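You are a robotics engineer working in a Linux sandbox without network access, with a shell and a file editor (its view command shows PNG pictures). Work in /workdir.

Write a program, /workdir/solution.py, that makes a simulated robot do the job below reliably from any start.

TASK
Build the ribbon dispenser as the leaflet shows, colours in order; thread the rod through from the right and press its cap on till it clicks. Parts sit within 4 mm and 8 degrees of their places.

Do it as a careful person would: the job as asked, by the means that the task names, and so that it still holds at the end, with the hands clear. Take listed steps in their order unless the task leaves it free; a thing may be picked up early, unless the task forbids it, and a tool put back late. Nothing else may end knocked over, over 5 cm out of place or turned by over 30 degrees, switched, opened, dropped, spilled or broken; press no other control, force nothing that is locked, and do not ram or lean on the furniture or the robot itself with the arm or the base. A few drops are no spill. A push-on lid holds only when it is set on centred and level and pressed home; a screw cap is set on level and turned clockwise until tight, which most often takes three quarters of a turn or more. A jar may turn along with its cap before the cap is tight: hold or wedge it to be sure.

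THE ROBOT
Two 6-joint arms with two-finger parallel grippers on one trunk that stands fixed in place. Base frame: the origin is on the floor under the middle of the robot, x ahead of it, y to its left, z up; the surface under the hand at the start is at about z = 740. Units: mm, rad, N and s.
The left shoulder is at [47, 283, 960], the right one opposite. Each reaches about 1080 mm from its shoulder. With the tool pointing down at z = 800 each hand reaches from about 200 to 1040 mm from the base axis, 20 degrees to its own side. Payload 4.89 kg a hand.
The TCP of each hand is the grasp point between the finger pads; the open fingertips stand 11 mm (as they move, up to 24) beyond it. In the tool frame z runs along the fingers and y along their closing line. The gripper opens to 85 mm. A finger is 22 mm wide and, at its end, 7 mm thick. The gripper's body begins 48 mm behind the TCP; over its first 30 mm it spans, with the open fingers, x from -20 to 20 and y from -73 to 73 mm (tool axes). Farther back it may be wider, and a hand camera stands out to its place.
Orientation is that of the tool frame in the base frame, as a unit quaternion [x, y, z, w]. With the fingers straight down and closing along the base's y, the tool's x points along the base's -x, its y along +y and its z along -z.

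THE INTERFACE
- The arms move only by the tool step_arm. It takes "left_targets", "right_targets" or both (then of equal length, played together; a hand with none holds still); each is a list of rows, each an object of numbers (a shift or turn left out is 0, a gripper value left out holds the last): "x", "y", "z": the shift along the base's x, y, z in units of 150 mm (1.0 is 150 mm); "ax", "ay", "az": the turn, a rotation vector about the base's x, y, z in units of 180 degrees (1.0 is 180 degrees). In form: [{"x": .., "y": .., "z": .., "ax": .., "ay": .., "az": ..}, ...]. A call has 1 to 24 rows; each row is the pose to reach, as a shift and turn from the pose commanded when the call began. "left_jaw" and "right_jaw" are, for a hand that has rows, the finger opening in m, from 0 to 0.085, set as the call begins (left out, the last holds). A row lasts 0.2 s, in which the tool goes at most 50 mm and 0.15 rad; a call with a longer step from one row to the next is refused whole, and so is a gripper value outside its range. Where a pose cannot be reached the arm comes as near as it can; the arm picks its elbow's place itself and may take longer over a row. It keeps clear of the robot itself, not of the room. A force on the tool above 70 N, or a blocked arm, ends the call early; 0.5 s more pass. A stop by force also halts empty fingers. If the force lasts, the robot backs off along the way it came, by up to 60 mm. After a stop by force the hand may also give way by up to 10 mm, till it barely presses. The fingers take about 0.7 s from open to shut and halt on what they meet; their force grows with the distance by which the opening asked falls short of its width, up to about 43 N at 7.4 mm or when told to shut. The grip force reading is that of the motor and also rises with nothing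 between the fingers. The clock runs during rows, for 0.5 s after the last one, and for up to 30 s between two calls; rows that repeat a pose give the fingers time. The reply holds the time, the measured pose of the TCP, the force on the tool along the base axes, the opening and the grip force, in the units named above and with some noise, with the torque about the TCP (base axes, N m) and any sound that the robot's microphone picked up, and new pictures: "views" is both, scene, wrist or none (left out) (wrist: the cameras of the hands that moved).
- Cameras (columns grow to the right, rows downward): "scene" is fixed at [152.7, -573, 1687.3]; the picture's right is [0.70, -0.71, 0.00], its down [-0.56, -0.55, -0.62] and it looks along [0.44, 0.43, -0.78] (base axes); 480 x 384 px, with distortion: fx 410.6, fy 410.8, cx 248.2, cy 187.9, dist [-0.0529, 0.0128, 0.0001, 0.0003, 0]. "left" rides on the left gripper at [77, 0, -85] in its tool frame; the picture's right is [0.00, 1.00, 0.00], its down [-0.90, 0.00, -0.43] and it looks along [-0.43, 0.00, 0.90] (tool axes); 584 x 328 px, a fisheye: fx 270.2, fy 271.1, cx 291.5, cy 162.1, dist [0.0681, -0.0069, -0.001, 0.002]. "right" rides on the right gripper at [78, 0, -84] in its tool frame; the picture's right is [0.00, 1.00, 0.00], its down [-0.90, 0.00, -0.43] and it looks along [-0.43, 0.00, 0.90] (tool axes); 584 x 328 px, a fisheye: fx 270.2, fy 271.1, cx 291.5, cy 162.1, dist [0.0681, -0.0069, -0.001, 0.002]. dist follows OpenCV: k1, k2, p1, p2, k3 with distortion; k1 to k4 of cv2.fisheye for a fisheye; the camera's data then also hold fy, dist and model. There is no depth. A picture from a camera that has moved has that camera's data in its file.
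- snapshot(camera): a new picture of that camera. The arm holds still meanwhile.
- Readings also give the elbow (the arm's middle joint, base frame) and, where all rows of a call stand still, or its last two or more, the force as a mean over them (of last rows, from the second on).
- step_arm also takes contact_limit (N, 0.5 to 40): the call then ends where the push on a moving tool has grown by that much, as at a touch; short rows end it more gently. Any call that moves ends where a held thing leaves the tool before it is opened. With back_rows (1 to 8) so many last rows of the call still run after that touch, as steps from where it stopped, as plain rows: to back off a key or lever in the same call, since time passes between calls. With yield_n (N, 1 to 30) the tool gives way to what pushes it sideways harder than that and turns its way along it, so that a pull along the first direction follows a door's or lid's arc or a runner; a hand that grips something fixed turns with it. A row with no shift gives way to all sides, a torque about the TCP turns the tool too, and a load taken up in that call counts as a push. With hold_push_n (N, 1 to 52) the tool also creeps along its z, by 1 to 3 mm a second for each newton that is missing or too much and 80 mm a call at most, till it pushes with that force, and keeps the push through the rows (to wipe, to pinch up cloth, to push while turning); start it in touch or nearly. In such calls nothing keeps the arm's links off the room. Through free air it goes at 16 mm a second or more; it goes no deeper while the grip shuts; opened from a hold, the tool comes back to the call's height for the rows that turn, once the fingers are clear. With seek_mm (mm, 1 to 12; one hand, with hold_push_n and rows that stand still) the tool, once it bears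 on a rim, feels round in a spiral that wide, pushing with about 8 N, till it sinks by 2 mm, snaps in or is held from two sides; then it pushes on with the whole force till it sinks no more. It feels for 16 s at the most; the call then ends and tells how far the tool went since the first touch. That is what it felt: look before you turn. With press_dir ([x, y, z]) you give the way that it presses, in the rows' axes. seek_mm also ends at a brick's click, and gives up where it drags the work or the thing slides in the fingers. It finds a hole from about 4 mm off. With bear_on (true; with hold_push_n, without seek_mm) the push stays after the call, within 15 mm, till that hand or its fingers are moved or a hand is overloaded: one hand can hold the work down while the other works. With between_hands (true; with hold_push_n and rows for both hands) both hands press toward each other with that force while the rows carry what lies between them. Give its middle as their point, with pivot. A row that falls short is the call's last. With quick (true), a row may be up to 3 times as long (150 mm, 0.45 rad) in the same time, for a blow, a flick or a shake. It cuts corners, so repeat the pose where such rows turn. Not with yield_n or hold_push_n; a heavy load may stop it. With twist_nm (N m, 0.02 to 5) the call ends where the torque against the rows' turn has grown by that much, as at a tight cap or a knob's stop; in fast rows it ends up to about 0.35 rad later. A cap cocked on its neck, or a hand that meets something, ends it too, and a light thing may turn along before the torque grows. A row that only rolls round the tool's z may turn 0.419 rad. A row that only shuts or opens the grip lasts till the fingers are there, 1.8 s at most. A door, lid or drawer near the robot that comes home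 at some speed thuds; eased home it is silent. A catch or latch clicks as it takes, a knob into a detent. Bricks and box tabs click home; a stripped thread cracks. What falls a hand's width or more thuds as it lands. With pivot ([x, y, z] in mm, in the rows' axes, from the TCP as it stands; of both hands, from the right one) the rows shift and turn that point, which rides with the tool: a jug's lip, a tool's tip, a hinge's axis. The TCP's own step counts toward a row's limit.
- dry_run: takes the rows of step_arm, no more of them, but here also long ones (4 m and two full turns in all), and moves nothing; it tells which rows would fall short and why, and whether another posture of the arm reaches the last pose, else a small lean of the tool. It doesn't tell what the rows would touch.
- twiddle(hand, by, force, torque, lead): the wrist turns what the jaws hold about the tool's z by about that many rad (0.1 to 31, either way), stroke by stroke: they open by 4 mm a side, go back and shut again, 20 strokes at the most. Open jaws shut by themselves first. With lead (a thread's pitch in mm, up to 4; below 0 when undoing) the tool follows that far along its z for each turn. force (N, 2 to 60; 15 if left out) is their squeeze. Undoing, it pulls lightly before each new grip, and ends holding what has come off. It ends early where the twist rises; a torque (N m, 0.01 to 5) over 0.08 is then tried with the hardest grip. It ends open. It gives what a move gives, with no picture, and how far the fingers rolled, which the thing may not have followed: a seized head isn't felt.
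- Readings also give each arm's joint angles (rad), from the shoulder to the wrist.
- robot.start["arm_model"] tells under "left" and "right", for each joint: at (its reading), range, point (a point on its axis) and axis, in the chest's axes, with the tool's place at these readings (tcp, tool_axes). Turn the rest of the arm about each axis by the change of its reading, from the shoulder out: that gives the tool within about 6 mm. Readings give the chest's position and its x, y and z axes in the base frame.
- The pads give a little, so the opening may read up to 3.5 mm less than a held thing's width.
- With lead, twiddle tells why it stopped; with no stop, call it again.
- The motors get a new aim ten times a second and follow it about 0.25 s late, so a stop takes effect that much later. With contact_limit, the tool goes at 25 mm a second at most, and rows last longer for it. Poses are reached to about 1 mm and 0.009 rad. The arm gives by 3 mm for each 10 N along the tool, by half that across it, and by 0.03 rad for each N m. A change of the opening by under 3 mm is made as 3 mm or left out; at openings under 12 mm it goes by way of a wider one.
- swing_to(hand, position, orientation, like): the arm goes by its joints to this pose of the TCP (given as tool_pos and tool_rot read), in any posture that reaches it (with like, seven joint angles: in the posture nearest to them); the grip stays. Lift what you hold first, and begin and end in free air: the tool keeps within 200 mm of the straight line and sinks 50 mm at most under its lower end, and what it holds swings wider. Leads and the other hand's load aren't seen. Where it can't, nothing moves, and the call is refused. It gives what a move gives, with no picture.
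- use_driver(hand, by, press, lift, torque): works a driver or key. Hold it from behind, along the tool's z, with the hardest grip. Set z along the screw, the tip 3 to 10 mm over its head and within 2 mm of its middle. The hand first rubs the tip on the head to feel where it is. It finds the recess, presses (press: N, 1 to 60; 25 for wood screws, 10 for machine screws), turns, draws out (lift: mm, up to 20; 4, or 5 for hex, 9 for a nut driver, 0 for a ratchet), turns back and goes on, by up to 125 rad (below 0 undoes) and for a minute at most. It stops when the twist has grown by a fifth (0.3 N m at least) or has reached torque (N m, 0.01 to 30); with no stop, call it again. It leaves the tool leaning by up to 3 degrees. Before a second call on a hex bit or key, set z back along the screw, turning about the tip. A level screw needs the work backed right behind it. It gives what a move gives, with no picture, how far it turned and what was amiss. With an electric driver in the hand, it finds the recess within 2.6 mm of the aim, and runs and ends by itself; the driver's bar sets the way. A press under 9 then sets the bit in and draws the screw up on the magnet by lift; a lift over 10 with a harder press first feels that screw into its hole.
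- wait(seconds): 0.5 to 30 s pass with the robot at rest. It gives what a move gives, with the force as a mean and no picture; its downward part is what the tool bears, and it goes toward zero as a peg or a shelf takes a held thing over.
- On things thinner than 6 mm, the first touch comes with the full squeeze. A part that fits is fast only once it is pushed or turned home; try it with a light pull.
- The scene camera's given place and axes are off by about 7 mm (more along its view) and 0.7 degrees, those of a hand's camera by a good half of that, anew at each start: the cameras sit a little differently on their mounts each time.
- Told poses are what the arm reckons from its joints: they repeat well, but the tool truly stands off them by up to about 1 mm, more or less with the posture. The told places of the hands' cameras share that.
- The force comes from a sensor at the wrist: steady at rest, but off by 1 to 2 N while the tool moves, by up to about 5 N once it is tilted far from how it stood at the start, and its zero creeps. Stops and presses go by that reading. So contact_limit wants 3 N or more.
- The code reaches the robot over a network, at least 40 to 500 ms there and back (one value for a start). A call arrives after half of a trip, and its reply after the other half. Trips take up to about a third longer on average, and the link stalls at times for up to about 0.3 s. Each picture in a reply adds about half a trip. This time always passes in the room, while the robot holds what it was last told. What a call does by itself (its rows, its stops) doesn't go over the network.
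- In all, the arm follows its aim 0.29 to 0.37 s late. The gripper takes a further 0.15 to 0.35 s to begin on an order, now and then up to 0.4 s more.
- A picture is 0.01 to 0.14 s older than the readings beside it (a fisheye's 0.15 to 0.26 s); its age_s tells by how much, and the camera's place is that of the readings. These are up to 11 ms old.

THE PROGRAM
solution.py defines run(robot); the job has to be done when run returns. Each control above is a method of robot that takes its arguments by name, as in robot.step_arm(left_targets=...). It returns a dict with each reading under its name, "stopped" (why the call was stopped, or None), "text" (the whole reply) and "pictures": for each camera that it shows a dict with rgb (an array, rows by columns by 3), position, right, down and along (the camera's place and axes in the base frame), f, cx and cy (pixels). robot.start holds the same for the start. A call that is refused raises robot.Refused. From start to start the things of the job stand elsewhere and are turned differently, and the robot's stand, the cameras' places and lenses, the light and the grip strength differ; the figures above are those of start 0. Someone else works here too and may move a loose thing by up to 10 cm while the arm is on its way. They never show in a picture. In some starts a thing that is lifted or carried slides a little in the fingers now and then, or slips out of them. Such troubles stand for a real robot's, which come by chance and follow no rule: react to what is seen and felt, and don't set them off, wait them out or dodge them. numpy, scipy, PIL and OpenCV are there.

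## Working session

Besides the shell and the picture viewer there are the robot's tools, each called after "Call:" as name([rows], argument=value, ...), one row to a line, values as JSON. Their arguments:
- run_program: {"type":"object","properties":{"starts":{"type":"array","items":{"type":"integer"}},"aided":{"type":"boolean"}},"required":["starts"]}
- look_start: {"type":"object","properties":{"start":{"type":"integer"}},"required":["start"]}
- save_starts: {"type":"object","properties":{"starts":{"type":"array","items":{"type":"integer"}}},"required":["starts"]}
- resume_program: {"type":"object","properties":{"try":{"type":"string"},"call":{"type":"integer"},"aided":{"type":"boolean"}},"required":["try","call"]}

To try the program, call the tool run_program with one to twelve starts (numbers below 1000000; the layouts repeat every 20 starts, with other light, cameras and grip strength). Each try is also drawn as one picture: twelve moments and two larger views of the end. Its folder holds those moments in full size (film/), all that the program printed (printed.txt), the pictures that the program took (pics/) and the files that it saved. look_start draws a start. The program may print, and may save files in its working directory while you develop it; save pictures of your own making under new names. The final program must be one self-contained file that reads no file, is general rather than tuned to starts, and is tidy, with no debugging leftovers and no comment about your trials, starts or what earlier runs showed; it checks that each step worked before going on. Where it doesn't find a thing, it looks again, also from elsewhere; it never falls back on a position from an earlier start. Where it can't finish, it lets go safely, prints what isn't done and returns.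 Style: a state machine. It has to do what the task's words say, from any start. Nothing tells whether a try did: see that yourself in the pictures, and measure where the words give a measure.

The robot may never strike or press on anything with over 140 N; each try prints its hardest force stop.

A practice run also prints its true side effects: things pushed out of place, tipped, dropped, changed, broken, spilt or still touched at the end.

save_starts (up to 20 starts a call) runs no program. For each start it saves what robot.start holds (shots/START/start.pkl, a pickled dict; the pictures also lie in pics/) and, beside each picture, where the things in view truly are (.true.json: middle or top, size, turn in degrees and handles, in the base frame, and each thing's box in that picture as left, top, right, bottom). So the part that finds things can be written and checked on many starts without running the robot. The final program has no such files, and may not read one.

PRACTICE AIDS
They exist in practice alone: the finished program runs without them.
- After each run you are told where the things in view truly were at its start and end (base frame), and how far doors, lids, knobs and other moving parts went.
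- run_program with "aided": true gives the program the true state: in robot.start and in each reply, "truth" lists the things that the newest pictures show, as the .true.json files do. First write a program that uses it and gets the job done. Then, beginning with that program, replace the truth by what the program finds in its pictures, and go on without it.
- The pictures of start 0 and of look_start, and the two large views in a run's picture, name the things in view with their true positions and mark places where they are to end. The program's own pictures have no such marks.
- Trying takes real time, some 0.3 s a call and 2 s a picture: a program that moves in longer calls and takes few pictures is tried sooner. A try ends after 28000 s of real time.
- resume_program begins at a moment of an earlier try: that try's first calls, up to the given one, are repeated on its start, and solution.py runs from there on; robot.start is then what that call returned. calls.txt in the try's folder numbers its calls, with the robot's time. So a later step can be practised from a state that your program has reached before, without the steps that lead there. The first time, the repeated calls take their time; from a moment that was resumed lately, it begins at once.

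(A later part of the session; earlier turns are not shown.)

```bash
cd /workdir && cat src/e_*.py src/f_*.py
```

```text
# ====================================================================== one arm

class Setback(Exception):
    """A step did not work. The state machine decides how to go on."""


class Lost(Setback):
    """A thing is not where it was thought to be."""

    def __init__(self, thing):
        super().__init__(f"the {thing.name} is not where it was")
        self.thing = thing


def lean(degrees):
    """Fingers down, tilted so that the camera rises (above zero) or sinks (below zero)."""
    return turn(Y, degrees) @ DOWN


def straight(start, goal, step, step_degrees=7.5):
    """Poses along the straight way from start to goal, without the start."""
    way = goal[:3, 3] - start[:3, 3]
    spin = Rotation.from_matrix(goal[:3, :3] @ start[:3, :3].T).as_rotvec()
    count = int(np.ceil(max(np.linalg.norm(way) / step, np.degrees(np.linalg.norm(spin)) / step_degrees, 1)))
    return [pose(start[:3, 3] + way * k / count, Rotation.from_rotvec(spin * k / count).as_matrix() @ start[:3, :3])
            for k in range(1, count + 1)]


class Hand:
    """One arm with its gripper and camera."""

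    UPPER_ARM, FOREARM, SIDE_STEP, WRIST_STEP, TOOL_LENGTH = 425.0, 392.0, 127.0, 100.0, 242.0
    ROLL_RANGE, GIRTH = 175.0, 53.0

    def __init__(self, robot, side):
        self.robot, self.side = robot, side
        self.sign = 1 if side == "left" else -1
        self.shoulder = np.add(robot.start["chest position"], robot.start["arm_model"][side]["point"][0])
        self.home = shift(500, self.sign * 480, TABLE_Z + 300) @ DOWN
        self.camera = Camera()
        self.partner = self.load = None
        self.unloaded = np.zeros(3)  # the force read just before the load was taken
        self.read(robot.start)
        self.aim, self.doubt = self.pose, 1.0  # the pose that the arm was last told, and the variance of that guess

    def read(self, reply):
        self.pose = pose(reply[self.side + "_tool_pos"], Rotation.from_quat(reply[self.side + "_tool_rot"]).as_matrix())
        self.gap = reply[self.side + "_finger_gap"]
        self.force = np.array(reply[self.side + "_contact_force"])
        self.reply = reply

    @property
    def gripper(self):
        return gripper_shape(round(self.gap)), self.pose

    @property
    def parked(self):
        return apart(self.aim, self.home)[0] < 10

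    # ---- kinematics

    def wrist(self, position, direction):
        """The wrist's centre, the normal of the arm's plane and the middle wrist axis, for a tool point and axis."""
        centre = position - self.TOOL_LENGTH * direction
        out = centre - self.shoulder
        side = np.clip(self.sign * self.SIDE_STEP / np.hypot(out[0], out[1]), -1, 1)
        azimuth = np.arctan2(out[1], out[0]) + np.arcsin(side)
        normal = np.array([-np.sin(azimuth), np.cos(azimuth), 0])
        return centre, normal, unit(np.cross(direction, normal))

    def roll(self, tool):
        """The angle of the last joint."""
        axis = self.wrist(tool[:3, 3], tool[:3, 2])[2]
        return np.degrees(np.arctan2(np.cross(axis, tool[:3, 0]) @ tool[:3, 2], -axis @ tool[:3, 0]))

    def posture(self, tool):
        """How well a pose is within reach (above zero: reached), and the middles of balls round wrist and forearm."""
        centre, normal, axis = self.wrist(tool[:3, 3], tool[:3, 2])
        joint = centre - self.WRIST_STEP * axis + self.sign * self.SIDE_STEP * normal
        out = joint - self.shoulder
        span = np.linalg.norm(out)
        along = min((span ** 2 + self.UPPER_ARM ** 2 - self.FOREARM ** 2) / (2 * span), self.UPPER_ARM)
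        elbow = self.shoulder + along * unit(out) + np.sqrt(self.UPPER_ARM ** 2 - along ** 2) * unit(np.cross(out, normal))
        fold = angle_between(tool[:3, 2], joint - elbow)
        ease = min(self.UPPER_ARM + self.FOREARM - 8 - span, span - 260, 3 * (self.ROLL_RANGE - 6 - abs(self.roll(tool))),
                   3 * (75 - abs(90 - angle_between(tool[:3, 2], normal))), 3 * (140 - fold))
        housings = ((centre, tool[:3, 2]), (centre - self.WRIST_STEP * axis, axis), (joint, normal))
        balls = [middle + offset * way for middle, way in housings for offset in (-30, 30)]
        balls += [joint + (elbow - joint) * share for share in np.arange(0.1, 1, 0.15)]
        return ease, np.array(balls)

    def sweep(self, start, goal, step=42.0):
        """Like a straight way, but the last joint turns evenly, so that it never has to pass its stops."""
        rolls = self.roll(start), self.roll(goal)
        tilt = untwist(swing(start[:3, 2], goal[:3, 2]))
        count = max(len(straight(start, goal, step)), int(abs(rolls[1] - rolls[0]) / 9))
        while True:
            poses = []
            for share in np.arange(1, count + 1) / count:
                position = start[:3, 3] + share * (goal[:3, 3] - start[:3, 3])
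                direction = twist(tilt * share)[:3, :3] @ start[:3, 2]
                spin = turn(-direction, rolls[0] + share * (rolls[1] - rolls[0]))[:3, :3]
                x_axis = spin @ -self.wrist(position, direction)[2]
                poses.append(pose(position, np.c_[x_axis, np.cross(direction, x_axis), direction]))
            if max(apart(a, b)[1] for a, b in zip([start] + poses, poses)) < 8.2 or count > 150:
                return poses
            count += 1 + count // 6

    # ---- moving

    def send(self, poses, jaw=None, **options):
        """One call of the arm. Returns why it was stopped, or None."""
        rows = []
        for target in poses:
            way = (target[:3, 3] - self.aim[:3, 3]) / 150
            spin = Rotation.from_matrix(target[:3, :3] @ self.aim[:3, :3].T).as_rotvec() / np.pi
            rows.append(dict(zip(("x", "y", "z", "ax", "ay", "az"), map(float, np.r_[way, spin]))))
        options[self.side + "_targets"] = rows
        if jaw is not None:
            options[self.side + "_jaw"] = jaw / 1000
        moved = apart(self.aim, poses[-1])[0] > 4
        self.read(self.robot.step_arm(**options))
        self.partner.read(self.reply)
        if self.reply["stopped"] and apart(self.partner.aim, self.partner.pose)[0] > 1:
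            self.partner.aim, self.partner.doubt = self.partner.pose, 4.0
        stopped = self.reply["stopped"]
        distance, angle = apart(self.pose, poses[-1])
        if stopped and "row's line" in stopped:
            way = [step for a, b in zip([self.aim] + poses, poses) for step in straight(a, b, 0.2)]
            self.aim = min(way, key=lambda step: np.linalg.norm((step - self.pose)[:3, 3]))
        elif stopped or distance > 15 or angle > 6:
            self.aim, self.doubt = self.pose, 4.0
        else:
            self.aim = poses[-1]
            if moved and not options.get("contact_limit"):
                gain = self.doubt / (self.doubt + 0.2)
                self.aim = self.aim @ twist(gain * untwist(inverse(self.aim) @ self.pose))
                self.doubt = (1 - gain) * self.doubt + 0.01
        if stopped and "left the tool" in stopped and self.load:
            raise Setback(f"the {self.load.name} slipped out of the fingers")
        return stopped

    def follow(self, poses, jaw=None, **options):
        for first in range(0, len(poses), 20):
            if self.send(poses[first:first + 20], jaw, **options):
                return self.reply["stopped"]
            jaw = None
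        return None

    def go(self, poses, jaw=None):
        """A move through free air."""
        stopped = self.follow(poses, jaw)
        if stopped or apart(self.pose, poses[-1])[0] > 8:
            raise Setback(f"the {self.side} arm did not get through ({stopped or 'fell short'})")

    def slide(self, goal, step=20.0, jaw=None):
        self.go(straight(self.aim, goal, step), jaw)

    def rise(self, height, step=15.0):
        self.slide(shift(z=height) @ self.aim, step)

    def feel(self, goal, limit, step=2.0):
        """A straight move that ends at a touch. Returns by how much it stayed short of the goal."""
        way = unit(goal[:3, 3] - self.aim[:3, 3])
        self.follow(straight(self.aim, goal, step), contact_limit=limit)
        return (goal[:3, 3] - self.pose[:3, 3]) @ way

    def rub(self, across, along):
        """Bears lightly on the rim that the load has met and circles over it, so that the load can sink in."""
        centre = shift(z=-1.5) @ self.aim
        circles = [min(1, (21 - k) / 8) * (np.sin(k) * across + np.cos(k) * along) for k in range(22)]
        self.send([shift(*offset) @ centre for offset in circles] + [centre])

    def wiggle(self):
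        """A dying sway that leaves a held part in the middle of its play."""
        centre = self.aim
        sways = [centre @ flat(0.5 * size, size, 0, 0) for size in (1.6, -1.3, 1.0, -0.7)]
        sways += [centre @ turn(Z, size) for size in (2.2, -1.8, 1.4, -1.0, 0.6, 0)]
        self.send([sway for sway in sways for _ in range(2)])

    def grip(self, opening):
        self.send([self.aim] * 6, opening)

    def look(self):
        self.send([self.aim] * 2, views="wrist")
        pictures = self.reply["pictures"] or self.robot.snapshot(camera=self.side)["pictures"]
        return View(pictures[self.side], self.camera, self.gap)


# ====================================================================== the workbench: what is where, and how to get there

class Bench:
    """Both hands and all known things, with collision checks and ways between poses."""

    def __init__(self, robot):
        self.left, self.right = Hand(robot, "left"), Hand(robot, "right")
        self.left.partner, self.right.partner = self.right, self.left
        self.things, self.boards, self.lost = [], [], []
        self.front = None  # the table's near edge

    def shapes(self, without=()):
        return [(thing.shape, thing.pose) for thing in self.things if thing not in without and thing not in self.lost]

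    def riders(self, carrier):
        return [thing for thing in self.things if carrier is not None and thing.parent is carrier]

    def off_boards(self, points):
        """How far points lie outside the boards' outlines; negative over a board."""
        return np.min([(abs(carry(inverse(board.pose), points)[..., :2]) - BOARD_HALF).max(-1) for board in self.boards], 0)

    def ground(self, point):
        """The point of the table or of a board under a point."""
        return np.r_[point[:2], TABLE_Z + BOARD_TOP * (self.off_boards(point) < 0)]

    def room(self, hand, tool, gap=None, without=(), limit=30.0):
        """The least clearance of an arm, its gripper and its load at a pose, up to a limit."""
        gripper = gripper_shape(round(hand.gap if gap is None else gap))
        movers = [(gripper, tool)]
        if hand.load and hand.load not in without:
            movers.append((hand.load.shape, tool @ hand.load.place))
        other, girth, obstacles = hand.partner, Hand.GIRTH, self.shapes([hand.load, *self.riders(hand.load), *without])
        balls = hand.posture(tool)[1]
        limit = min(limit, balls[:, 2].min() - girth - TABLE_Z)
        if other not in without:
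            other_balls = other.posture(other.pose)[1]
            limit = min(limit, np.linalg.norm(balls[:, None] - other_balls, axis=2).min() - 2 * girth - 15)
            limit = gripper.distance(carry(inverse(tool), other_balls), limit + girth) - girth
            obstacles.append(other.gripper)
        for shape, where in movers:
            limit = min(limit, carry(where, shape.skin)[:, 2].min() - TABLE_Z)
        for shape, where in obstacles:
            limit = shape.distance(carry(inverse(where), balls), limit + girth) - girth
            for mover, mover_pose in movers:
                limit = room_between(mover, mover_pose, shape, where, limit)
        return limit

    def route(self, hand, goal, gap, margin):
        """The lowest way to a pose that keeps a margin, except near ends that are themselves tighter."""
        ends = [(end[:3, 3], self.room(hand, end, gap, limit=margin)) for end in (hand.aim, goal)]
        if ends[1][1] < 2:
            return None

        def clear(tool):
            wanted = min(room + 0.2 * np.linalg.norm(tool[:3, 3] - end) for end, room in ends)
            return self.room(hand, tool, gap, limit=margin) >= min(margin, wanted) - 1

        for stops in self.detours(hand, goal):
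            poses = [way for a, b in zip([hand.aim] + stops, stops) for way in hand.sweep(a, b)]
            if all(hand.posture(way)[0] > -5 for way in poses) \
                    and all(clear(way) for a, b in zip([hand.aim] + poses, poses) for way in straight(a, b, 22)):
                return poses
        return None

    def make_way(self, hand, poses, gap=None, margin=15):
        """Parks the other hand if it is free and too near to any of these poses."""
        other = hand.partner
        if not other.load and not other.parked and any(self.room(hand, tool, gap, self.things) < margin for tool in poses):
            self.park(other)

    def travel(self, hand, goal, jaw=None):
        """Takes a hand to a pose. The other hand makes way if it has to and can."""
        gap, other = max(hand.gap, jaw or 0), hand.partner
        if goal is not hand.home:
            self.make_way(hand, [goal], gap, 20)
        poses = self.route(hand, goal, gap, 14)
        if poses is None and not other.load and not other.parked and goal is not hand.home:
            self.park(other)
            poses = self.route(hand, goal, gap, 14)
        poses = poses or self.route(hand, goal, gap, 7)
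        if poses is None:
            raise Setback(f"no clear way for the {hand.side} hand")
        hand.go(poses, jaw)

    @staticmethod
    def detours(hand, goal):
        yield [goal]
        start = hand.aim
        for height in TABLE_Z + np.array([100, 130, 170, 220, 290, 370]):
            up, over = (shift(z=max(0, height - end[2, 3])) @ end for end in (start, goal))
            yield [up, over, goal]
            middle = (up[:3, 3] + over[:3, 3]) / 2
            for x in (middle[0] - 60, 560):
                via = hand.sweep(up, over)
                via = via[len(via) // 2]
                yield [up, shift(x=x - via[0, 3]) @ via, over, goal]

    def park(self, hand):
        if not hand.parked:
            self.travel(hand, hand.home)

    # ---- looking

    def look(self, hand):
        view = hand.look()
        view.blockers = [hand.partner.gripper]
        return view

    def viewpoint(self, hand, point, distance, yaw, tilt):
        """The tool pose from which a point appears in the part of the picture that the fingers leave free."""
        rotation = turn(Z, yaw) @ lean(tilt)
        camera = rotation @ CAMERA_IN_TOOL
        return shift(*(point - carry(camera @ turn(X, 13), distance * Z))) @ rotation

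    def look_at(self, hand, point, yaw=0.0, tilt=0.0, distance=220.0):
        """A picture of a point, from the feasible pose that is nearest to the wanted one."""
        choices = [(abs(dyaw) + 1.5 * abs(dtilt) + 0.6 * more, yaw + dyaw, tilt + dtilt, distance + more)
                   for dyaw in (0, -20, 20, -45, 45) for dtilt in (0, -15, 15, -30) for more in (0, 50, 110, 200)]
        for _, *choice in sorted(choices):
            tool = self.viewpoint(hand, point, choice[2], *choice[:2])
            if hand.posture(tool)[0] > 10 and self.room(hand, tool, 85 if hand.load is None else None) >= 20:
                self.travel(hand, tool, 85 if hand.load is None else None)
                return self.look(hand)
        raise Setback(f"no place for the {hand.side} camera")
```

```bash
cd /workdir && cat src/g_*.py
```

```text
# ====================================================================== the parts: how each is found, held and put in

def on_table(where):
    return shift(z=TABLE_Z - where[2, 3]) @ where


class Hold(NamedTuple):
    """A way to hold a part."""

    tool: np.ndarray  # the tool's pose in the part's frame
    width: float  # between the pads
    cost: float  # what speaks against it
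    wobble: float  # by how much the part can tilt against the pads

    @property
    def opening(self):
        return min(self.width + 18, 85)


def pinch(fingertips, width, cost=0.0, wobble=0.2):
    """The hold that has the middle between the fingers' ends at a pose."""
    return Hold(fingertips @ shift(z=-finger_reach(width)), width, cost, wobble)


def by_corners(tilt):
    """The pose of tilted fingertips whose low corners are at the origin."""
    sin, cos = np.sin(np.radians(tilt)), np.cos(np.radians(tilt))
    return shift(-11 * cos * np.sign(tilt), 0, 11 * abs(sin)) @ lean(tilt)


def spins(step=15):
    return [turn(Z, yaw) for yaw in range(0, 360, step)]


class Part(Thing):
    """A thing that is looked for and taken up. Subclasses tell its looks, its holds and its way into the dispenser."""

    axis = None  # of a round part
    symmetries = [EYE]  # the poses that map it onto itself
    rests = [EYE]  # the attitudes in which it lies on something level, the most useful first
    attitudes = [EYE]  # a sample of those that it may have after a fall
    holds = []
    good_fit = 0.5  # the least score of its edges in pictures
    way_out = Z  # from its seat, in the frame of the base
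    depth = SLOT_DEPTH  # how far from its seat it first can touch
    show = 70.0  # how far from its seat both cameras measure it
    watch_tilt = -30.0  # of the hand that looks on

    def __init__(self, name, shape, place, hand, seat=None):
        super().__init__(name, shape, place)
        self.hand = hand  # the one that puts it in
        self.seat = seat  # the pose that it is to have in the frame of the base; for the base itself, on the table
        self.freedom = self.loose(place)  # how far off its pose can be
        self.hold = None
        self.done = False

    @property
    def watch_points(self):
        """The point of it that goes in first, and the point of the base where it does."""
        return self.shape.middle, carry(self.seat, self.shape.middle)

    def level_frame(self, where):
        """The room's axes at its middle, in its own frame."""
        return pose(self.shape.middle, where[:3, :3].T)

    def loose(self, where):
        angle = min(10, 400 / self.shape.radius)
        return spread((4, 4, 4), (angle, angle, angle), self.level_frame(where))

    def planar(self, where):
        return spread((3, 3, 0), (0, 0, min(5, 170 / self.shape.radius)), self.level_frame(where))

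    def slip_freedom(self):
        """How it can move between the pads."""
        return spread((2.5, 0.7, 2.5), (self.hold.wobble, 4, self.hold.wobble), inverse(self.place) @ shift(z=14))

    def squared(self, where):
        """The same pose, with a round part turned about its axis so that its y axis is level."""
        if self.axis is None:
            return where
        upward, up = abs(np.cross(Y, self.axis)), where[2, :3]
        return where @ turn(self.axis, np.degrees(np.arctan2(self.axis @ np.cross(upward, up), upward @ up)))

    def landings(self):
        """Its attitudes at all yaws."""
        yaws = np.linspace(0, 360, int(1.2 * self.shape.radius) + 8, endpoint=False)
        return [turn(Z, yaw) @ attitude for attitude in self.attitudes
                for yaw in (yaws if self.axis is None or abs(attitude[2, :3] @ self.axis) < 0.99 else [0])]

    def guesses(self, views, area, covers):
        """Poses that its colours suggest, each with how far off it can be."""
        return []


class Board(Part):
    def __init__(self, name, place):
        super().__init__(name, BOARD, place, None)

    def guesses(self, views, area, covers):
        where = on_table(find(views, BOARD_STENCIL, area, yaw_of(self.pose) + np.arange(-45, 46, 3), covers)[1])
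        return [(where, self.planar(where))]


class Base(Part):
    good_fit = 0.55
    holds = [pinch(shift(0, SLOT_Y, BASE_TOP + 1.2) @ spin @ DOWN, 47.0) for spin in spins(180)]

    def guesses(self, views, area, covers):
        score, where = find(views, BASE_STENCIL, area, range(0, 360, 3), covers)
        freedom = spread((4, 8, 0), (0, 0, 2))
        flipped = where @ shift(y=2 * SLOT_Y) @ turn(Z, 180)
        return [(on_table(where), freedom), (on_table(flipped), freedom)] if score > 0.35 else []


class Plate(Part):
    symmetries = spins(180)
    rests = [turn(Y, -90), turn(Y, 90)]
    attitudes = [tilt @ turn(Y, -90) for tilt in [EYE] + leaning(30, range(0, 360, 60)) + leaning(60, range(0, 360, 36))
                 + leaning(90, range(0, 180, 30))]

    def __init__(self, name, shape, place, hand, seat):
        super().__init__(name, shape, place, hand, seat)
        self.freedom = spread((1.5, 0.3, 0), (0, 0, 0))
        thickness, width, height = 2 * shape.skin[:, 0].max(), 2 * shape.skin[:, 1].max(), shape.skin[:, 2].max()
        self.holds = [pinch(shift(z=33) @ turn(Z, 90) @ DOWN, thickness)]
        for spin, tilt, (sink, cost) in product(spins(180), (62, 45, -45, 25, -25, 0), ((3, 25), (-0.5, 29))):
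            fingertips = turn(Y, 90) @ spin @ shift(z=-sink - thickness / 2) @ by_corners(tilt)
            self.holds += [pinch(side @ shift(z=35) @ fingertips, width, cost, 1.5) for side in self.symmetries]
            self.holds += [pinch(shift(z=height / 2) @ turn(X, 90) @ fingertips, height, cost + 4, 1.5)]


class Roll(Part):
    axis, depth, watch_tilt = Z, 54.0, -25.0
    symmetries = [flip @ spin for flip in (EYE, turn(Y, 180)) for spin in spins()]
    rests = [EYE, turn(Y, 180), turn(Y, -90)]
    attitudes = [turn(Y, -tilt) for tilt in (0, 22, 45, 68, 90)]
    holds = [pinch(shift(z=1.5) @ turn(Z, 180 * (tilt < 0)) @ lean(tilt) @ shift(z=3.5), 56.0, cost, 0.5)
             for tilt, cost in ((55, 0), (45, 5), (-45, 9), (25, 14), (0, 14), (90, 14))]
    holds += [pinch(shift(z=3) @ DOWN, 56.0, 24, 0.5)]

    def __init__(self, colour, hand):
        seat = shift(ROLL_XS[colour], SLOT_Y, AXIS_HEIGHT) @ pose(rotation=np.array([Z, -Y, X]).T)
        super().__init__(colour + " roll", ROLL, EYE, hand, seat)
        self.colour = colour

    def guesses(self, views, area, covers):
        score, where = find(views, ROLL_STENCILS[self.colour], area, covers=covers)
        return [(where @ shift(z=-12.5), self.loose(where))] if score > 0.6 else []


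class Rod(Part):
    axis, good_fit, watch_tilt = X, 0.45, -45.0
    way_out, depth, show = X, ROD_SHAFT, ROD_SHAFT + 14
    rests = [turn(Y, -2.4)]
    attitudes = [turn(Y, tilt) for tilt in (-18, -10, -2.4, 5, 13)]
    holds = [pinch(shift(x=12.5) @ turn(Z, 180) @ lean(tilt) @ shift(z=beyond), 22.0, cost)
             for tilt, beyond, cost in ((-35, 4.5, 0), (-35, 2.5, 4))]
    holds += [pinch(shift(x=8, z=-5) @ spin @ DOWN, 22.0, 14) for spin in spins(180)]
    watch_points = np.array([30 - ROD_SHAFT, 0, 0]), np.array([END_X - 20, SLOT_Y, AXIS_HEIGHT])

    def __init__(self, place, hand):
        super().__init__("rod", ROD, place, hand, shift(END_X + 4, SLOT_Y, AXIS_HEIGHT))
        self.freedom = spread((5, 3, 0.7), (0, 0.4, 2), shift(x=-90))

    def slip_freedom(self):
        return spread((2, 0.3, 2), (0, 2.5, 0.8), shift(x=8))


class Cap(Part):
    axis, good_fit = Z, 0.6
    way_out, depth, show = -X, 14.0, 30.0
    symmetries = spins()
    rests = [EYE, turn(Y, -90), turn(Y, 180)]
    attitudes = [turn(Y, -tilt) for tilt in range(0, 181, 45)]
    holds = [pinch(shift(z=-1.5) @ lean(-35), 22.0, 0, 0.5), pinch(shift(z=3) @ lean(-55) @ shift(z=3), 22.0, 6, 0.5)]
    holds += [pinch(lean(tilt) @ shift(z=1.5), 22.0, 14, 0.5) for tilt in range(-135, 181, 45)]

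    def __init__(self, hand):
        seat = shift(-END_X - 14, SLOT_Y, AXIS_HEIGHT) @ pose(rotation=np.array([-Z, -Y, -X]).T)
        super().__init__("cap", CAP, EYE, hand, seat)

    def guesses(self, views, area, covers):
        found = [find(views, stencil, area, covers=covers) for stencil in CAP_STENCILS]
        return [(where @ shift(z=-7), spread((4, 4, 0.5), (0, 0, 0))) for score, where in found if score > 0.3]


class Guide(Part):
    depth, show = 14.0, 30.0
    symmetries = spins(180)
    rests = [EYE, turn(X, 90), turn(X, -90)]
    attitudes = [turn(Y, pitch) @ turn(X, roll) for pitch in (0, -10, 10) for roll in (0, 45, 90, 180)]
    holds = [pinch(shift(z=13.5 + 11 * abs(np.sin(np.radians(tilt)))) @ turn(Z, 90) @ lean(tilt), 35.2, 0.4 * abs(tilt))
             for tilt in (0, -20, -35, -50, 50, -90, 90)]

    def __init__(self, hand):
        super().__init__("guide", GUIDE, EYE, hand, shift(0, PEG_Y, BASE_TOP))

    def guesses(self, views, area, covers):
        score, where = find(views, GUIDE_STENCIL, area, range(0, 180, 3), covers)
        freedom = spread((5, 5, 5), (3, 6, 2), shift(z=8))
        return [(where @ shift(z=-6) @ rest @ shift(z=-6), freedom) for rest in self.rests] if score > 0.35 else []
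```

```bash
cd /workdir && cat src/h_*.py
```

```text
# ====================================================================== seeing where things are

WORK_AREA = (350, 1050, -680, 600)


class Surveyor(Bench):
    """Keeps the known poses of things in step with what the cameras show."""

    def overview(self, x):
        views = []
        for yaw, stations in ((-80, ((self.left, 430), (self.right, -150))), (80, ((self.right, -430), (self.left, 150)))):
            for hand, y in stations:
                rotation = turn(Z, yaw) @ lean(-12)
                self.travel(hand, shift(*([x, y, 1200] - carry(rotation, CAMERA_IN_TOOL[:3, 3]))) @ rotation, 85)
            views += [self.left.look(), self.right.look()]
        return views

    def calibrate(self, hand, board, far_views):
        """Finds how the camera truly sits, from a board's edges and the fingertips."""
        self.park(hand.partner)
        views = [self.look_at(hand, carry(board.pose, [0, 0, BOARD_TOP]) + offset, yaw, tilt, distance)
                 for offset, distance, yaw, tilt in (([-20, 60, 0], 260, -60, -12), ([-70, 0, 0], 240, 0, 15),
                                                     ([-20, -60, 0], 260, 60, -12))]
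        used = views + [view for view in far_views if view.camera is hand.camera]
        fit = Fit(used, BOARD, board.pose, spread((8, 8, 0), (0, 0, 2))).refine((12, 10), hand.camera)
        fit.refine((8, 5, 3, 2), hand.camera).refine((4, 3, 2, 2), hand.camera, fingers=True)
        if fit.score < 0.7:
            raise Setback(f"the {board.name} does not fit the pictures")
        board.put(fit.pose)
        for view in used:
            view.free = view.free_pixels()
        return views

    def map_table(self, x):
        """Finds the leaflet, the boards and all parts, from a row of viewpoints so far ahead."""
        self.things, self.lost = [], []
        self.left.camera, self.right.camera = Camera(), Camera()
        views, yaws = self.overview(x), range(-120, -59, 3)
        self.things = [Thing("leaflet", LEAFLET, on_table(find(views, LEAFLET_STENCIL, (700, 1150, -400, 350), yaws)[1]))]
        self.boards = [Board(name, on_table(find(views, BOARD_STENCIL, area, yaws, self.shapes())[1]))
                       for name, area in (("divider board", (460, 920, 50, 540)), ("ribbon board", (460, 920, -560, -100)))]
        views += self.calibrate(self.left, self.boards[0], views) + self.calibrate(self.right, self.boards[1], views)
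        self.park(self.right)
        self.list_parts(*self.boards)
        self.things += [*self.plates, self.rod]
        for part in (*self.rolls, self.base, self.guide, self.cap):
            guesses = part.guesses(views, WORK_AREA, self.shapes())
            if guesses:
                where, part.freedom = min(guesses, key=lambda guess: abs(self.afloat(part, guess[0])) * (part is self.cap))
                part.put(where)
            else:
                self.lose(part, (self.boards[0].middle + self.boards[1].middle) / 2)
            self.things.append(part)
        self.things += [*self.boards, Thing("cradles", CRADLES, self.boards[1].pose).attach(self.boards[1])]
        self.front = front_edge(views[:4], self.shapes())

    def list_parts(self, dividers, ribbons):
        def plate(name, shape, stand, x):
            return Plate(name, shape, dividers.pose @ shift(*stand, BOARD_TOP - SLOT_DEPTH), self.left,
                         shift(x, SLOT_Y, BASE_TOP - SLOT_DEPTH)).attach(dividers)

        self.base = Base("base", BASE, EYE, self.left)
        self.plates = [plate("end plate", END_PLATE, stand, x) for stand, x in zip(END_PLATE_STANDS, (END_X, -END_X))]
        self.plates += [plate("divider", DIVIDER, stand, x) for stand, x in zip(DIVIDER_STANDS, DIVIDER_XS)]
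        self.rolls = [Roll(colour, self.right) for colour in ROLL_XS]
        self.rod = Rod(ribbons.pose @ shift(*ROD_STAND), self.right).attach(ribbons)
        self.cap, self.guide = Cap(self.left), Guide(self.left)
        self.parts = [self.base, *self.plates, *self.rolls, self.rod, self.cap, self.guide]

    def lose(self, part, near=None):
        """Notes that a part has to be searched for."""
        part.put(part.pose if near is None else part.shape.standing(part.rests[0], self.ground(near)))
        part.freedom = part.loose(part.pose)
        if part not in self.lost:
            self.lost.append(part)

    # ---- parts at rest

    def afloat(self, part, where):
        """How high a part's bottom is over the ground under its middle."""
        return part.shape.bottom(where) - self.ground(carry(where, part.shape.middle))[2]

    def gap_round(self, part, where, limit=40.0, without=()):
        """The least distance of a part at a pose from the other things; negative where it is in one."""
        others = self.shapes([part, *self.riders(part), *without])
        return min(room_between(part.shape, where, shape, other, limit) for shape, other in others)

    def fit(self, part, views, guess, freedom, play=1.0):
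        riders = self.riders(part)
        blockers = self.shapes([part, *riders]) + [(rider.shape, guess @ rider.place) for rider in riders]
        return Fit(views, part.shape, guess, freedom, blockers, play).solve()

    def hunt(self, part, views, centre, reach):
        """Fits of a part at the places and attitudes where edges suggest that it may have landed."""
        covers = self.shapes([part, *self.riders(part), self.base, *self.boards])
        tried = []
        for where in EdgeField(views, centre, reach, part.shape, covers).poses(part.landings()):
            middle = carry(where, part.shape.middle)
            alike = [other for other in tried if np.linalg.norm(carry(other, part.shape.middle) - middle) < 20]
            if len(tried) < 14 and len(alike) < 5 and all(apart(where, other)[1] > 20 for other in alike) \
                    and self.gap_round(part, where) > -5:
                tried.append(where)
        fits = [self.fit(part, views, where, part.loose(where)) for where in tried]
        return [fit for fit in fits if fit.count > 0.15 * len(part.shape.points) and self.gap_round(part, fit.pose) > -4
                and part.shape.bottom(fit.pose) > TABLE_Z - 5]

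    def settle(self, part, fit):
        """Takes a fit as a part's pose; or the part as lying flat on the ground, if that fits about as well."""
        where = part.squared(fit.pose)
        part.put(where)
        part.freedom = 0.7 * part.loose(where)
        up = min((rest[2, :3] for rest in part.rests), key=lambda up: angle_between(up, where[2, :3]))
        if angle_between(up, where[2, :3]) < 20 and abs(self.afloat(part, where)) < 9:
            rotation = swing(where[:3, :3] @ up, Z) @ pose(rotation=where[:3, :3])
            lying = part.shape.standing(rotation, self.ground(part.middle))
            flat_fit = self.fit(part, fit.views, lying, part.planar(lying))
            if flat_fit.score > fit.score - 0.06 and self.gap_round(part, flat_fit.pose) > -2.5:
                part.put(flat_fit.pose)
                part.freedom = flat_fit.freedom

    def find_part(self, part, centre, distance=220.0, reach=130.0):
        """Looks at a place from two sides and updates the pose of a part that is near it. Returns the pictures."""
        hand = min((self.left, self.right), key=lambda hand: (hand.load is self.rod, hand.load is not None,
                                                              -hand.sign * centre[1] - 400 * (hand is part.hand)))
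        views = [self.look_at(hand, centre, yaw, -8, distance) for yaw in (-45, 45)]
        covers = self.shapes([part, *self.riders(part), *self.boards])
        guesses = part.guesses(views, around(centre, reach), covers)
        guesses += [(part.pose, part.freedom)] * bool(np.linalg.norm(part.middle - centre) < reach)
        fits = [self.fit(part, views, *guess) for guess in guesses]
        if all(fit.score < part.good_fit + 0.08 for fit in fits):
            fits += self.hunt(part, views, centre, reach)
        best = max(fits, key=lambda fit: fit.score * fit.count / (fit.count + 15), default=None)
        if best is None or best.score < part.good_fit:
            raise Lost(part)
        if part.parent and best.freedom is part.freedom:
            part.put(best.pose, part.parent)
        else:
            self.settle(part, best)
        return views

    def track(self, thing, views):
        """Updates the pose of the base or of a board from pictures. Returns these, lined up with it."""
        for scale in (1, 4):
            fit = self.fit(thing, views, thing.pose, scale * thing.planar(thing.pose))
            if fit.score > thing.good_fit:
                thing.put(fit.pose)
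                return fit.views
        raise Lost(thing)

    # ---- parts in a hand or in their seats

    def watch(self, part):
        """Both cameras measure a held part against the base."""
        hand, other = part.hand, part.hand.partner
        nose, mouth = part.watch_points
        point = (carry(part.pose, nose) + carry(self.base.pose, mouth)) / 2
        closes_lengthwise = abs(hand.pose[:3, 1] @ self.base.pose[:3, 0]) > 0.7
        yaw = yaw_of(self.base.pose) + 90 - other.sign * (90 if closes_lengthwise else 10)
        side_view = self.look(other) if other.load else self.look_at(other, point, yaw, part.watch_tilt, 200)
        views = self.track(self.base, [self.look(hand), side_view])
        near, far = (self.fit(part, views, part.pose, scale * part.slip_freedom(), 0.2) for scale in (1, 3))
        fit = far if far.score > near.score + 0.08 else near
        if fit.score < part.good_fit - 0.1:
            raise Setback(f"the {part.name} is not seen in the fingers")
        part.put(fit.pose, hand)

    def seated(self, part, views):
        """Whether pictures show a part in its seat, rather than somewhere near it."""
        seat = self.base.pose @ part.seat
        play = np.c_[spread((0.7, 0.7, 0.7), (1.2, 1.2, 1.2), shift(*part.shape.middle)), np.r_[part.seat[0, :3], 0, 0, 0]]
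        there, near = (self.fit(part, views, seat, freedom, 0.2) for freedom in (play, part.loose(seat)))
        return there.score > max(0.45, near.score - 0.12)

    def look_round_base(self):
        hand = self.right if self.left.load else self.left
        yaws = yaw_of(self.base.pose) + 90 + np.array([-45, 45])
        return self.track(self.base, [self.look_at(hand, self.base.middle + 25 * Z, yaw, -20, 230) for yaw in yaws])


# ====================================================================== planning

class Grasp(NamedTuple):
    """A hand with a hold, turned by one of the part's symmetries."""

    merit: float
    hand: Hand
    hold: Hold
    symmetry: np.ndarray

    def tool(self, where):
        return where @ self.symmetry @ self.hold.tool


def above(tool, height=55.0):
    """The pose from which open fingers sink round a part."""
    closing = tool[:3, 1]
    return shift(*(height * unit(Z - closing * closing[2]))) @ tool


class Planner(Surveyor):
    """Chooses grasps, and places to put things."""

    BEST_MERIT = 27.0

    def rate(self, hand, part, tool, hold):
        """How good a tool pose at a part is, by room and reach; None where it is impossible."""
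        if angle_between(tool[:3, 2], -Z) > 72 or abs(tool[2, 1]) > 0.72:
            return None
        ease = min(hand.posture(where)[0] for where in (tool, above(tool)))
        without = [part, *self.riders(part)] + [hand.partner] * (hand.partner.load is None)
        lows, rooms = [], []
        checks = [(lows, tool, gap, 0, 3) for gap in (hold.width, hold.opening)]
        checks += [(rooms, way, hold.opening, 2, 15) for way in straight(tool, above(tool), 12)]
        for found, where, gap, least, enough in checks:
            found.append(self.room(hand, where, gap, without, enough) if ease > 0 else least)
            if found[-1] <= least:
                return None
        return min(rooms) + 2 * min(lows) + 0.05 * min(ease, 120) - 0.02 * abs(hand.roll(tool)) - hold.cost

    def grasps(self, hand, part, where, holds):
        """The possible grasps of a part at a pose, for the holds in their order."""
        for hold, symmetry in product(holds, part.symmetries):
            merit = self.rate(hand, part, where @ symmetry @ hold.tool, hold)
            if merit is not None:
                yield Grasp(merit, hand, hold, symmetry)

    def best_grasp(self, hand, part, where, holds):
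        best = None
        for hold in sorted(holds, key=lambda hold: hold.cost):
            if best is None or best.merit < self.BEST_MERIT - hold.cost - 5:
                found = list(self.grasps(hand, part, where, [hold])) + [best] * (best is not None)
                best = max(found, key=lambda grasp: grasp.merit, default=None)
        return best

    def seating_holds(self, part, seat):
        """The holds with which its hand can bring a part to a pose and let go."""
        hand = part.hand
        without = [part, *self.riders(part)] + [hand.partner] * (hand.partner.load is None)
        out = shift(*(part.show * self.base.pose[:3, :3] @ part.way_out))
        return [hold for hold in part.holds if angle_between((seat @ hold.tool)[:3, 2], -Z) < 65
                and min(hand.posture(way @ seat @ hold.tool)[0] for way in (EYE, out)) > 0
                and min(self.room(hand, seat @ hold.tool, hold.width + more, without, 2) for more in (0, 10)) > 1]

    def spots(self, part):
        """Clear points of the table or of a board, well apart, the best first."""
        points = np.array([self.ground(point) for point in product(range(480, 831, 25), range(-480, 481, 25), [TABLE_Z])])
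        rooms = np.full(len(points), 120.0)
        for shape, where in self.shapes([part, *self.boards]):
            for solid in shape.solids:
                rooms = np.minimum(rooms, solid.distance(carry(inverse(where), points + 10 * Z)))
        merits = rooms - 0.12 * np.linalg.norm(points[:, :2] - [620, 150 * part.hand.sign], axis=1)
        usable = (abs(self.off_boards(points)) > 45) & (points[:, 0] - np.polyval(self.front, points[:, 1]) > 70) & (rooms > 45)
        chosen = []
        for point in points[usable][np.argsort(-merits[usable])]:
            if all(np.linalg.norm(point - other) > 60 for other in chosen):
                chosen.append(point)
        return chosen[:12]

    def lies_clear(self, part, where):
        """Whether a part at a pose is wholly on the table or on one board, and away from other things."""
        skin = carry(where, part.shape.skin)
        off = self.off_boards(skin)
        return (off.min() > 8 or off.max() < -4) and (skin[:, 0] - np.polyval(self.front, skin[:, 1])).min() > 30 \
            and self.gap_round(part, where, 20, self.boards) >= 20

    def plan_shift(self, part, seating):
        """A grasp of an awkwardly lying part, and a pose to give it from which it can go to its seat."""
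        hands = [hand for hand in (part.hand, part.hand.partner) if not hand.load]
        picks = [self.best_grasp(hand, part, part.pose, [hold]) for hand in hands for hold in part.holds]
        picks = sorted((pick for pick in picks if pick), key=lambda pick: -pick.merit)
        for rest, spot, spin in product(part.rests[:2] if picks else [], self.spots(part), spins(20)):
            where = part.shape.standing(spin @ rest, spot)
            nearby = (part.shape.standing(turn(Z, yaw) @ spin @ rest, spot) for yaw in (0, -8, 8))
            if self.lies_clear(part, where) and all(any(self.grasps(part.hand, part, near, seating)) for near in nearby):
                for pick in picks:
                    put = self.best_grasp(pick.hand, part, where, [pick.hold])
                    if put:
                        return pick, where @ put.symmetry
        raise Setback(f"no way to take the {part.name}")

    def plan(self, part, seat):
        """A grasp, and where to set the part down first; None there if it can go straight to its seat."""
        seating = self.seating_holds(part, seat)
        grasp = self.best_grasp(part.hand, part, part.pose, seating)
        return (grasp, None) if grasp else self.plan_shift(part, seating)

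    def seat_tool(self, part, out=0.0):
        """The tool pose at which a held part stands so far out of its seat."""
        return self.base.pose @ shift(*(out * part.way_out)) @ part.seat @ inverse(part.place)

    # ---- a site for the base

    def ease_at(self, site):
        """How well the hands reach all seats with the base at a site."""
        parts = (*self.plates[:2], self.rolls[0], self.rolls[-1], self.rod, self.cap, self.guide)
        return min(part.hand.posture(site @ shift(*(out * part.way_out)) @ part.seat @ part.holds[0].tool)[0]
                   for part in parts for out in (0, part.show))

    def site_merit(self, site):
        """Rates a place for the base: on the table, clear of the boards, with room round it and within reach."""
        corners = carry(site, BASE.solids[0].corners)
        room = min(40, (corners[:, 0] - np.polyval(self.front, corners[:, 1])).min())
        for shape, where in self.shapes([self.base]):
            between = room_between(BASE, site, shape, where, 120)
            if shape in (BOARD, CRADLES) and site is self.base.pose:
                continue
            if between < 5:
                return -np.inf
            room = min(room, between + {BOARD: 25, CRADLES: 25, LEAFLET: -70}.get(shape, 0))
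        ease = self.ease_at(site)
        if room < 5 or ease < 12:
            return -np.inf
        return room + 0.3 * min(ease, 60) - 0.3 * abs(wrap(yaw_of(site) + 90)) - 0.05 * abs(site[0, 3] - 640)

    def choose_site(self):
        """Where the base is to stand, facing the robot; None where it is well placed as it is."""
        here = self.base.pose
        middle = (self.boards[0].middle + self.boards[1].middle) / 2
        sites = [flat(middle[0] + dx, middle[1] + dy, TABLE_Z, yaw)
                 for dx in range(-200, 121, 20) for dy in range(-80, 121, 20) for yaw in (-105, -90, -75)]
        merits = [self.site_merit(site) - 0.03 * apart(site, here)[0] for site in sites]
        level = apart(here, flat(*here[:2, 3], TABLE_Z, yaw_of(here))) < (0.5, 0.5)
        if level and abs(wrap(yaw_of(here) + 90)) < 22 and self.site_merit(here) > max(max(merits) - 20, 0):
            return None
        if max(merits) == -np.inf:
            raise Setback("no room for the base")
        return sites[int(np.argmax(merits))]
```

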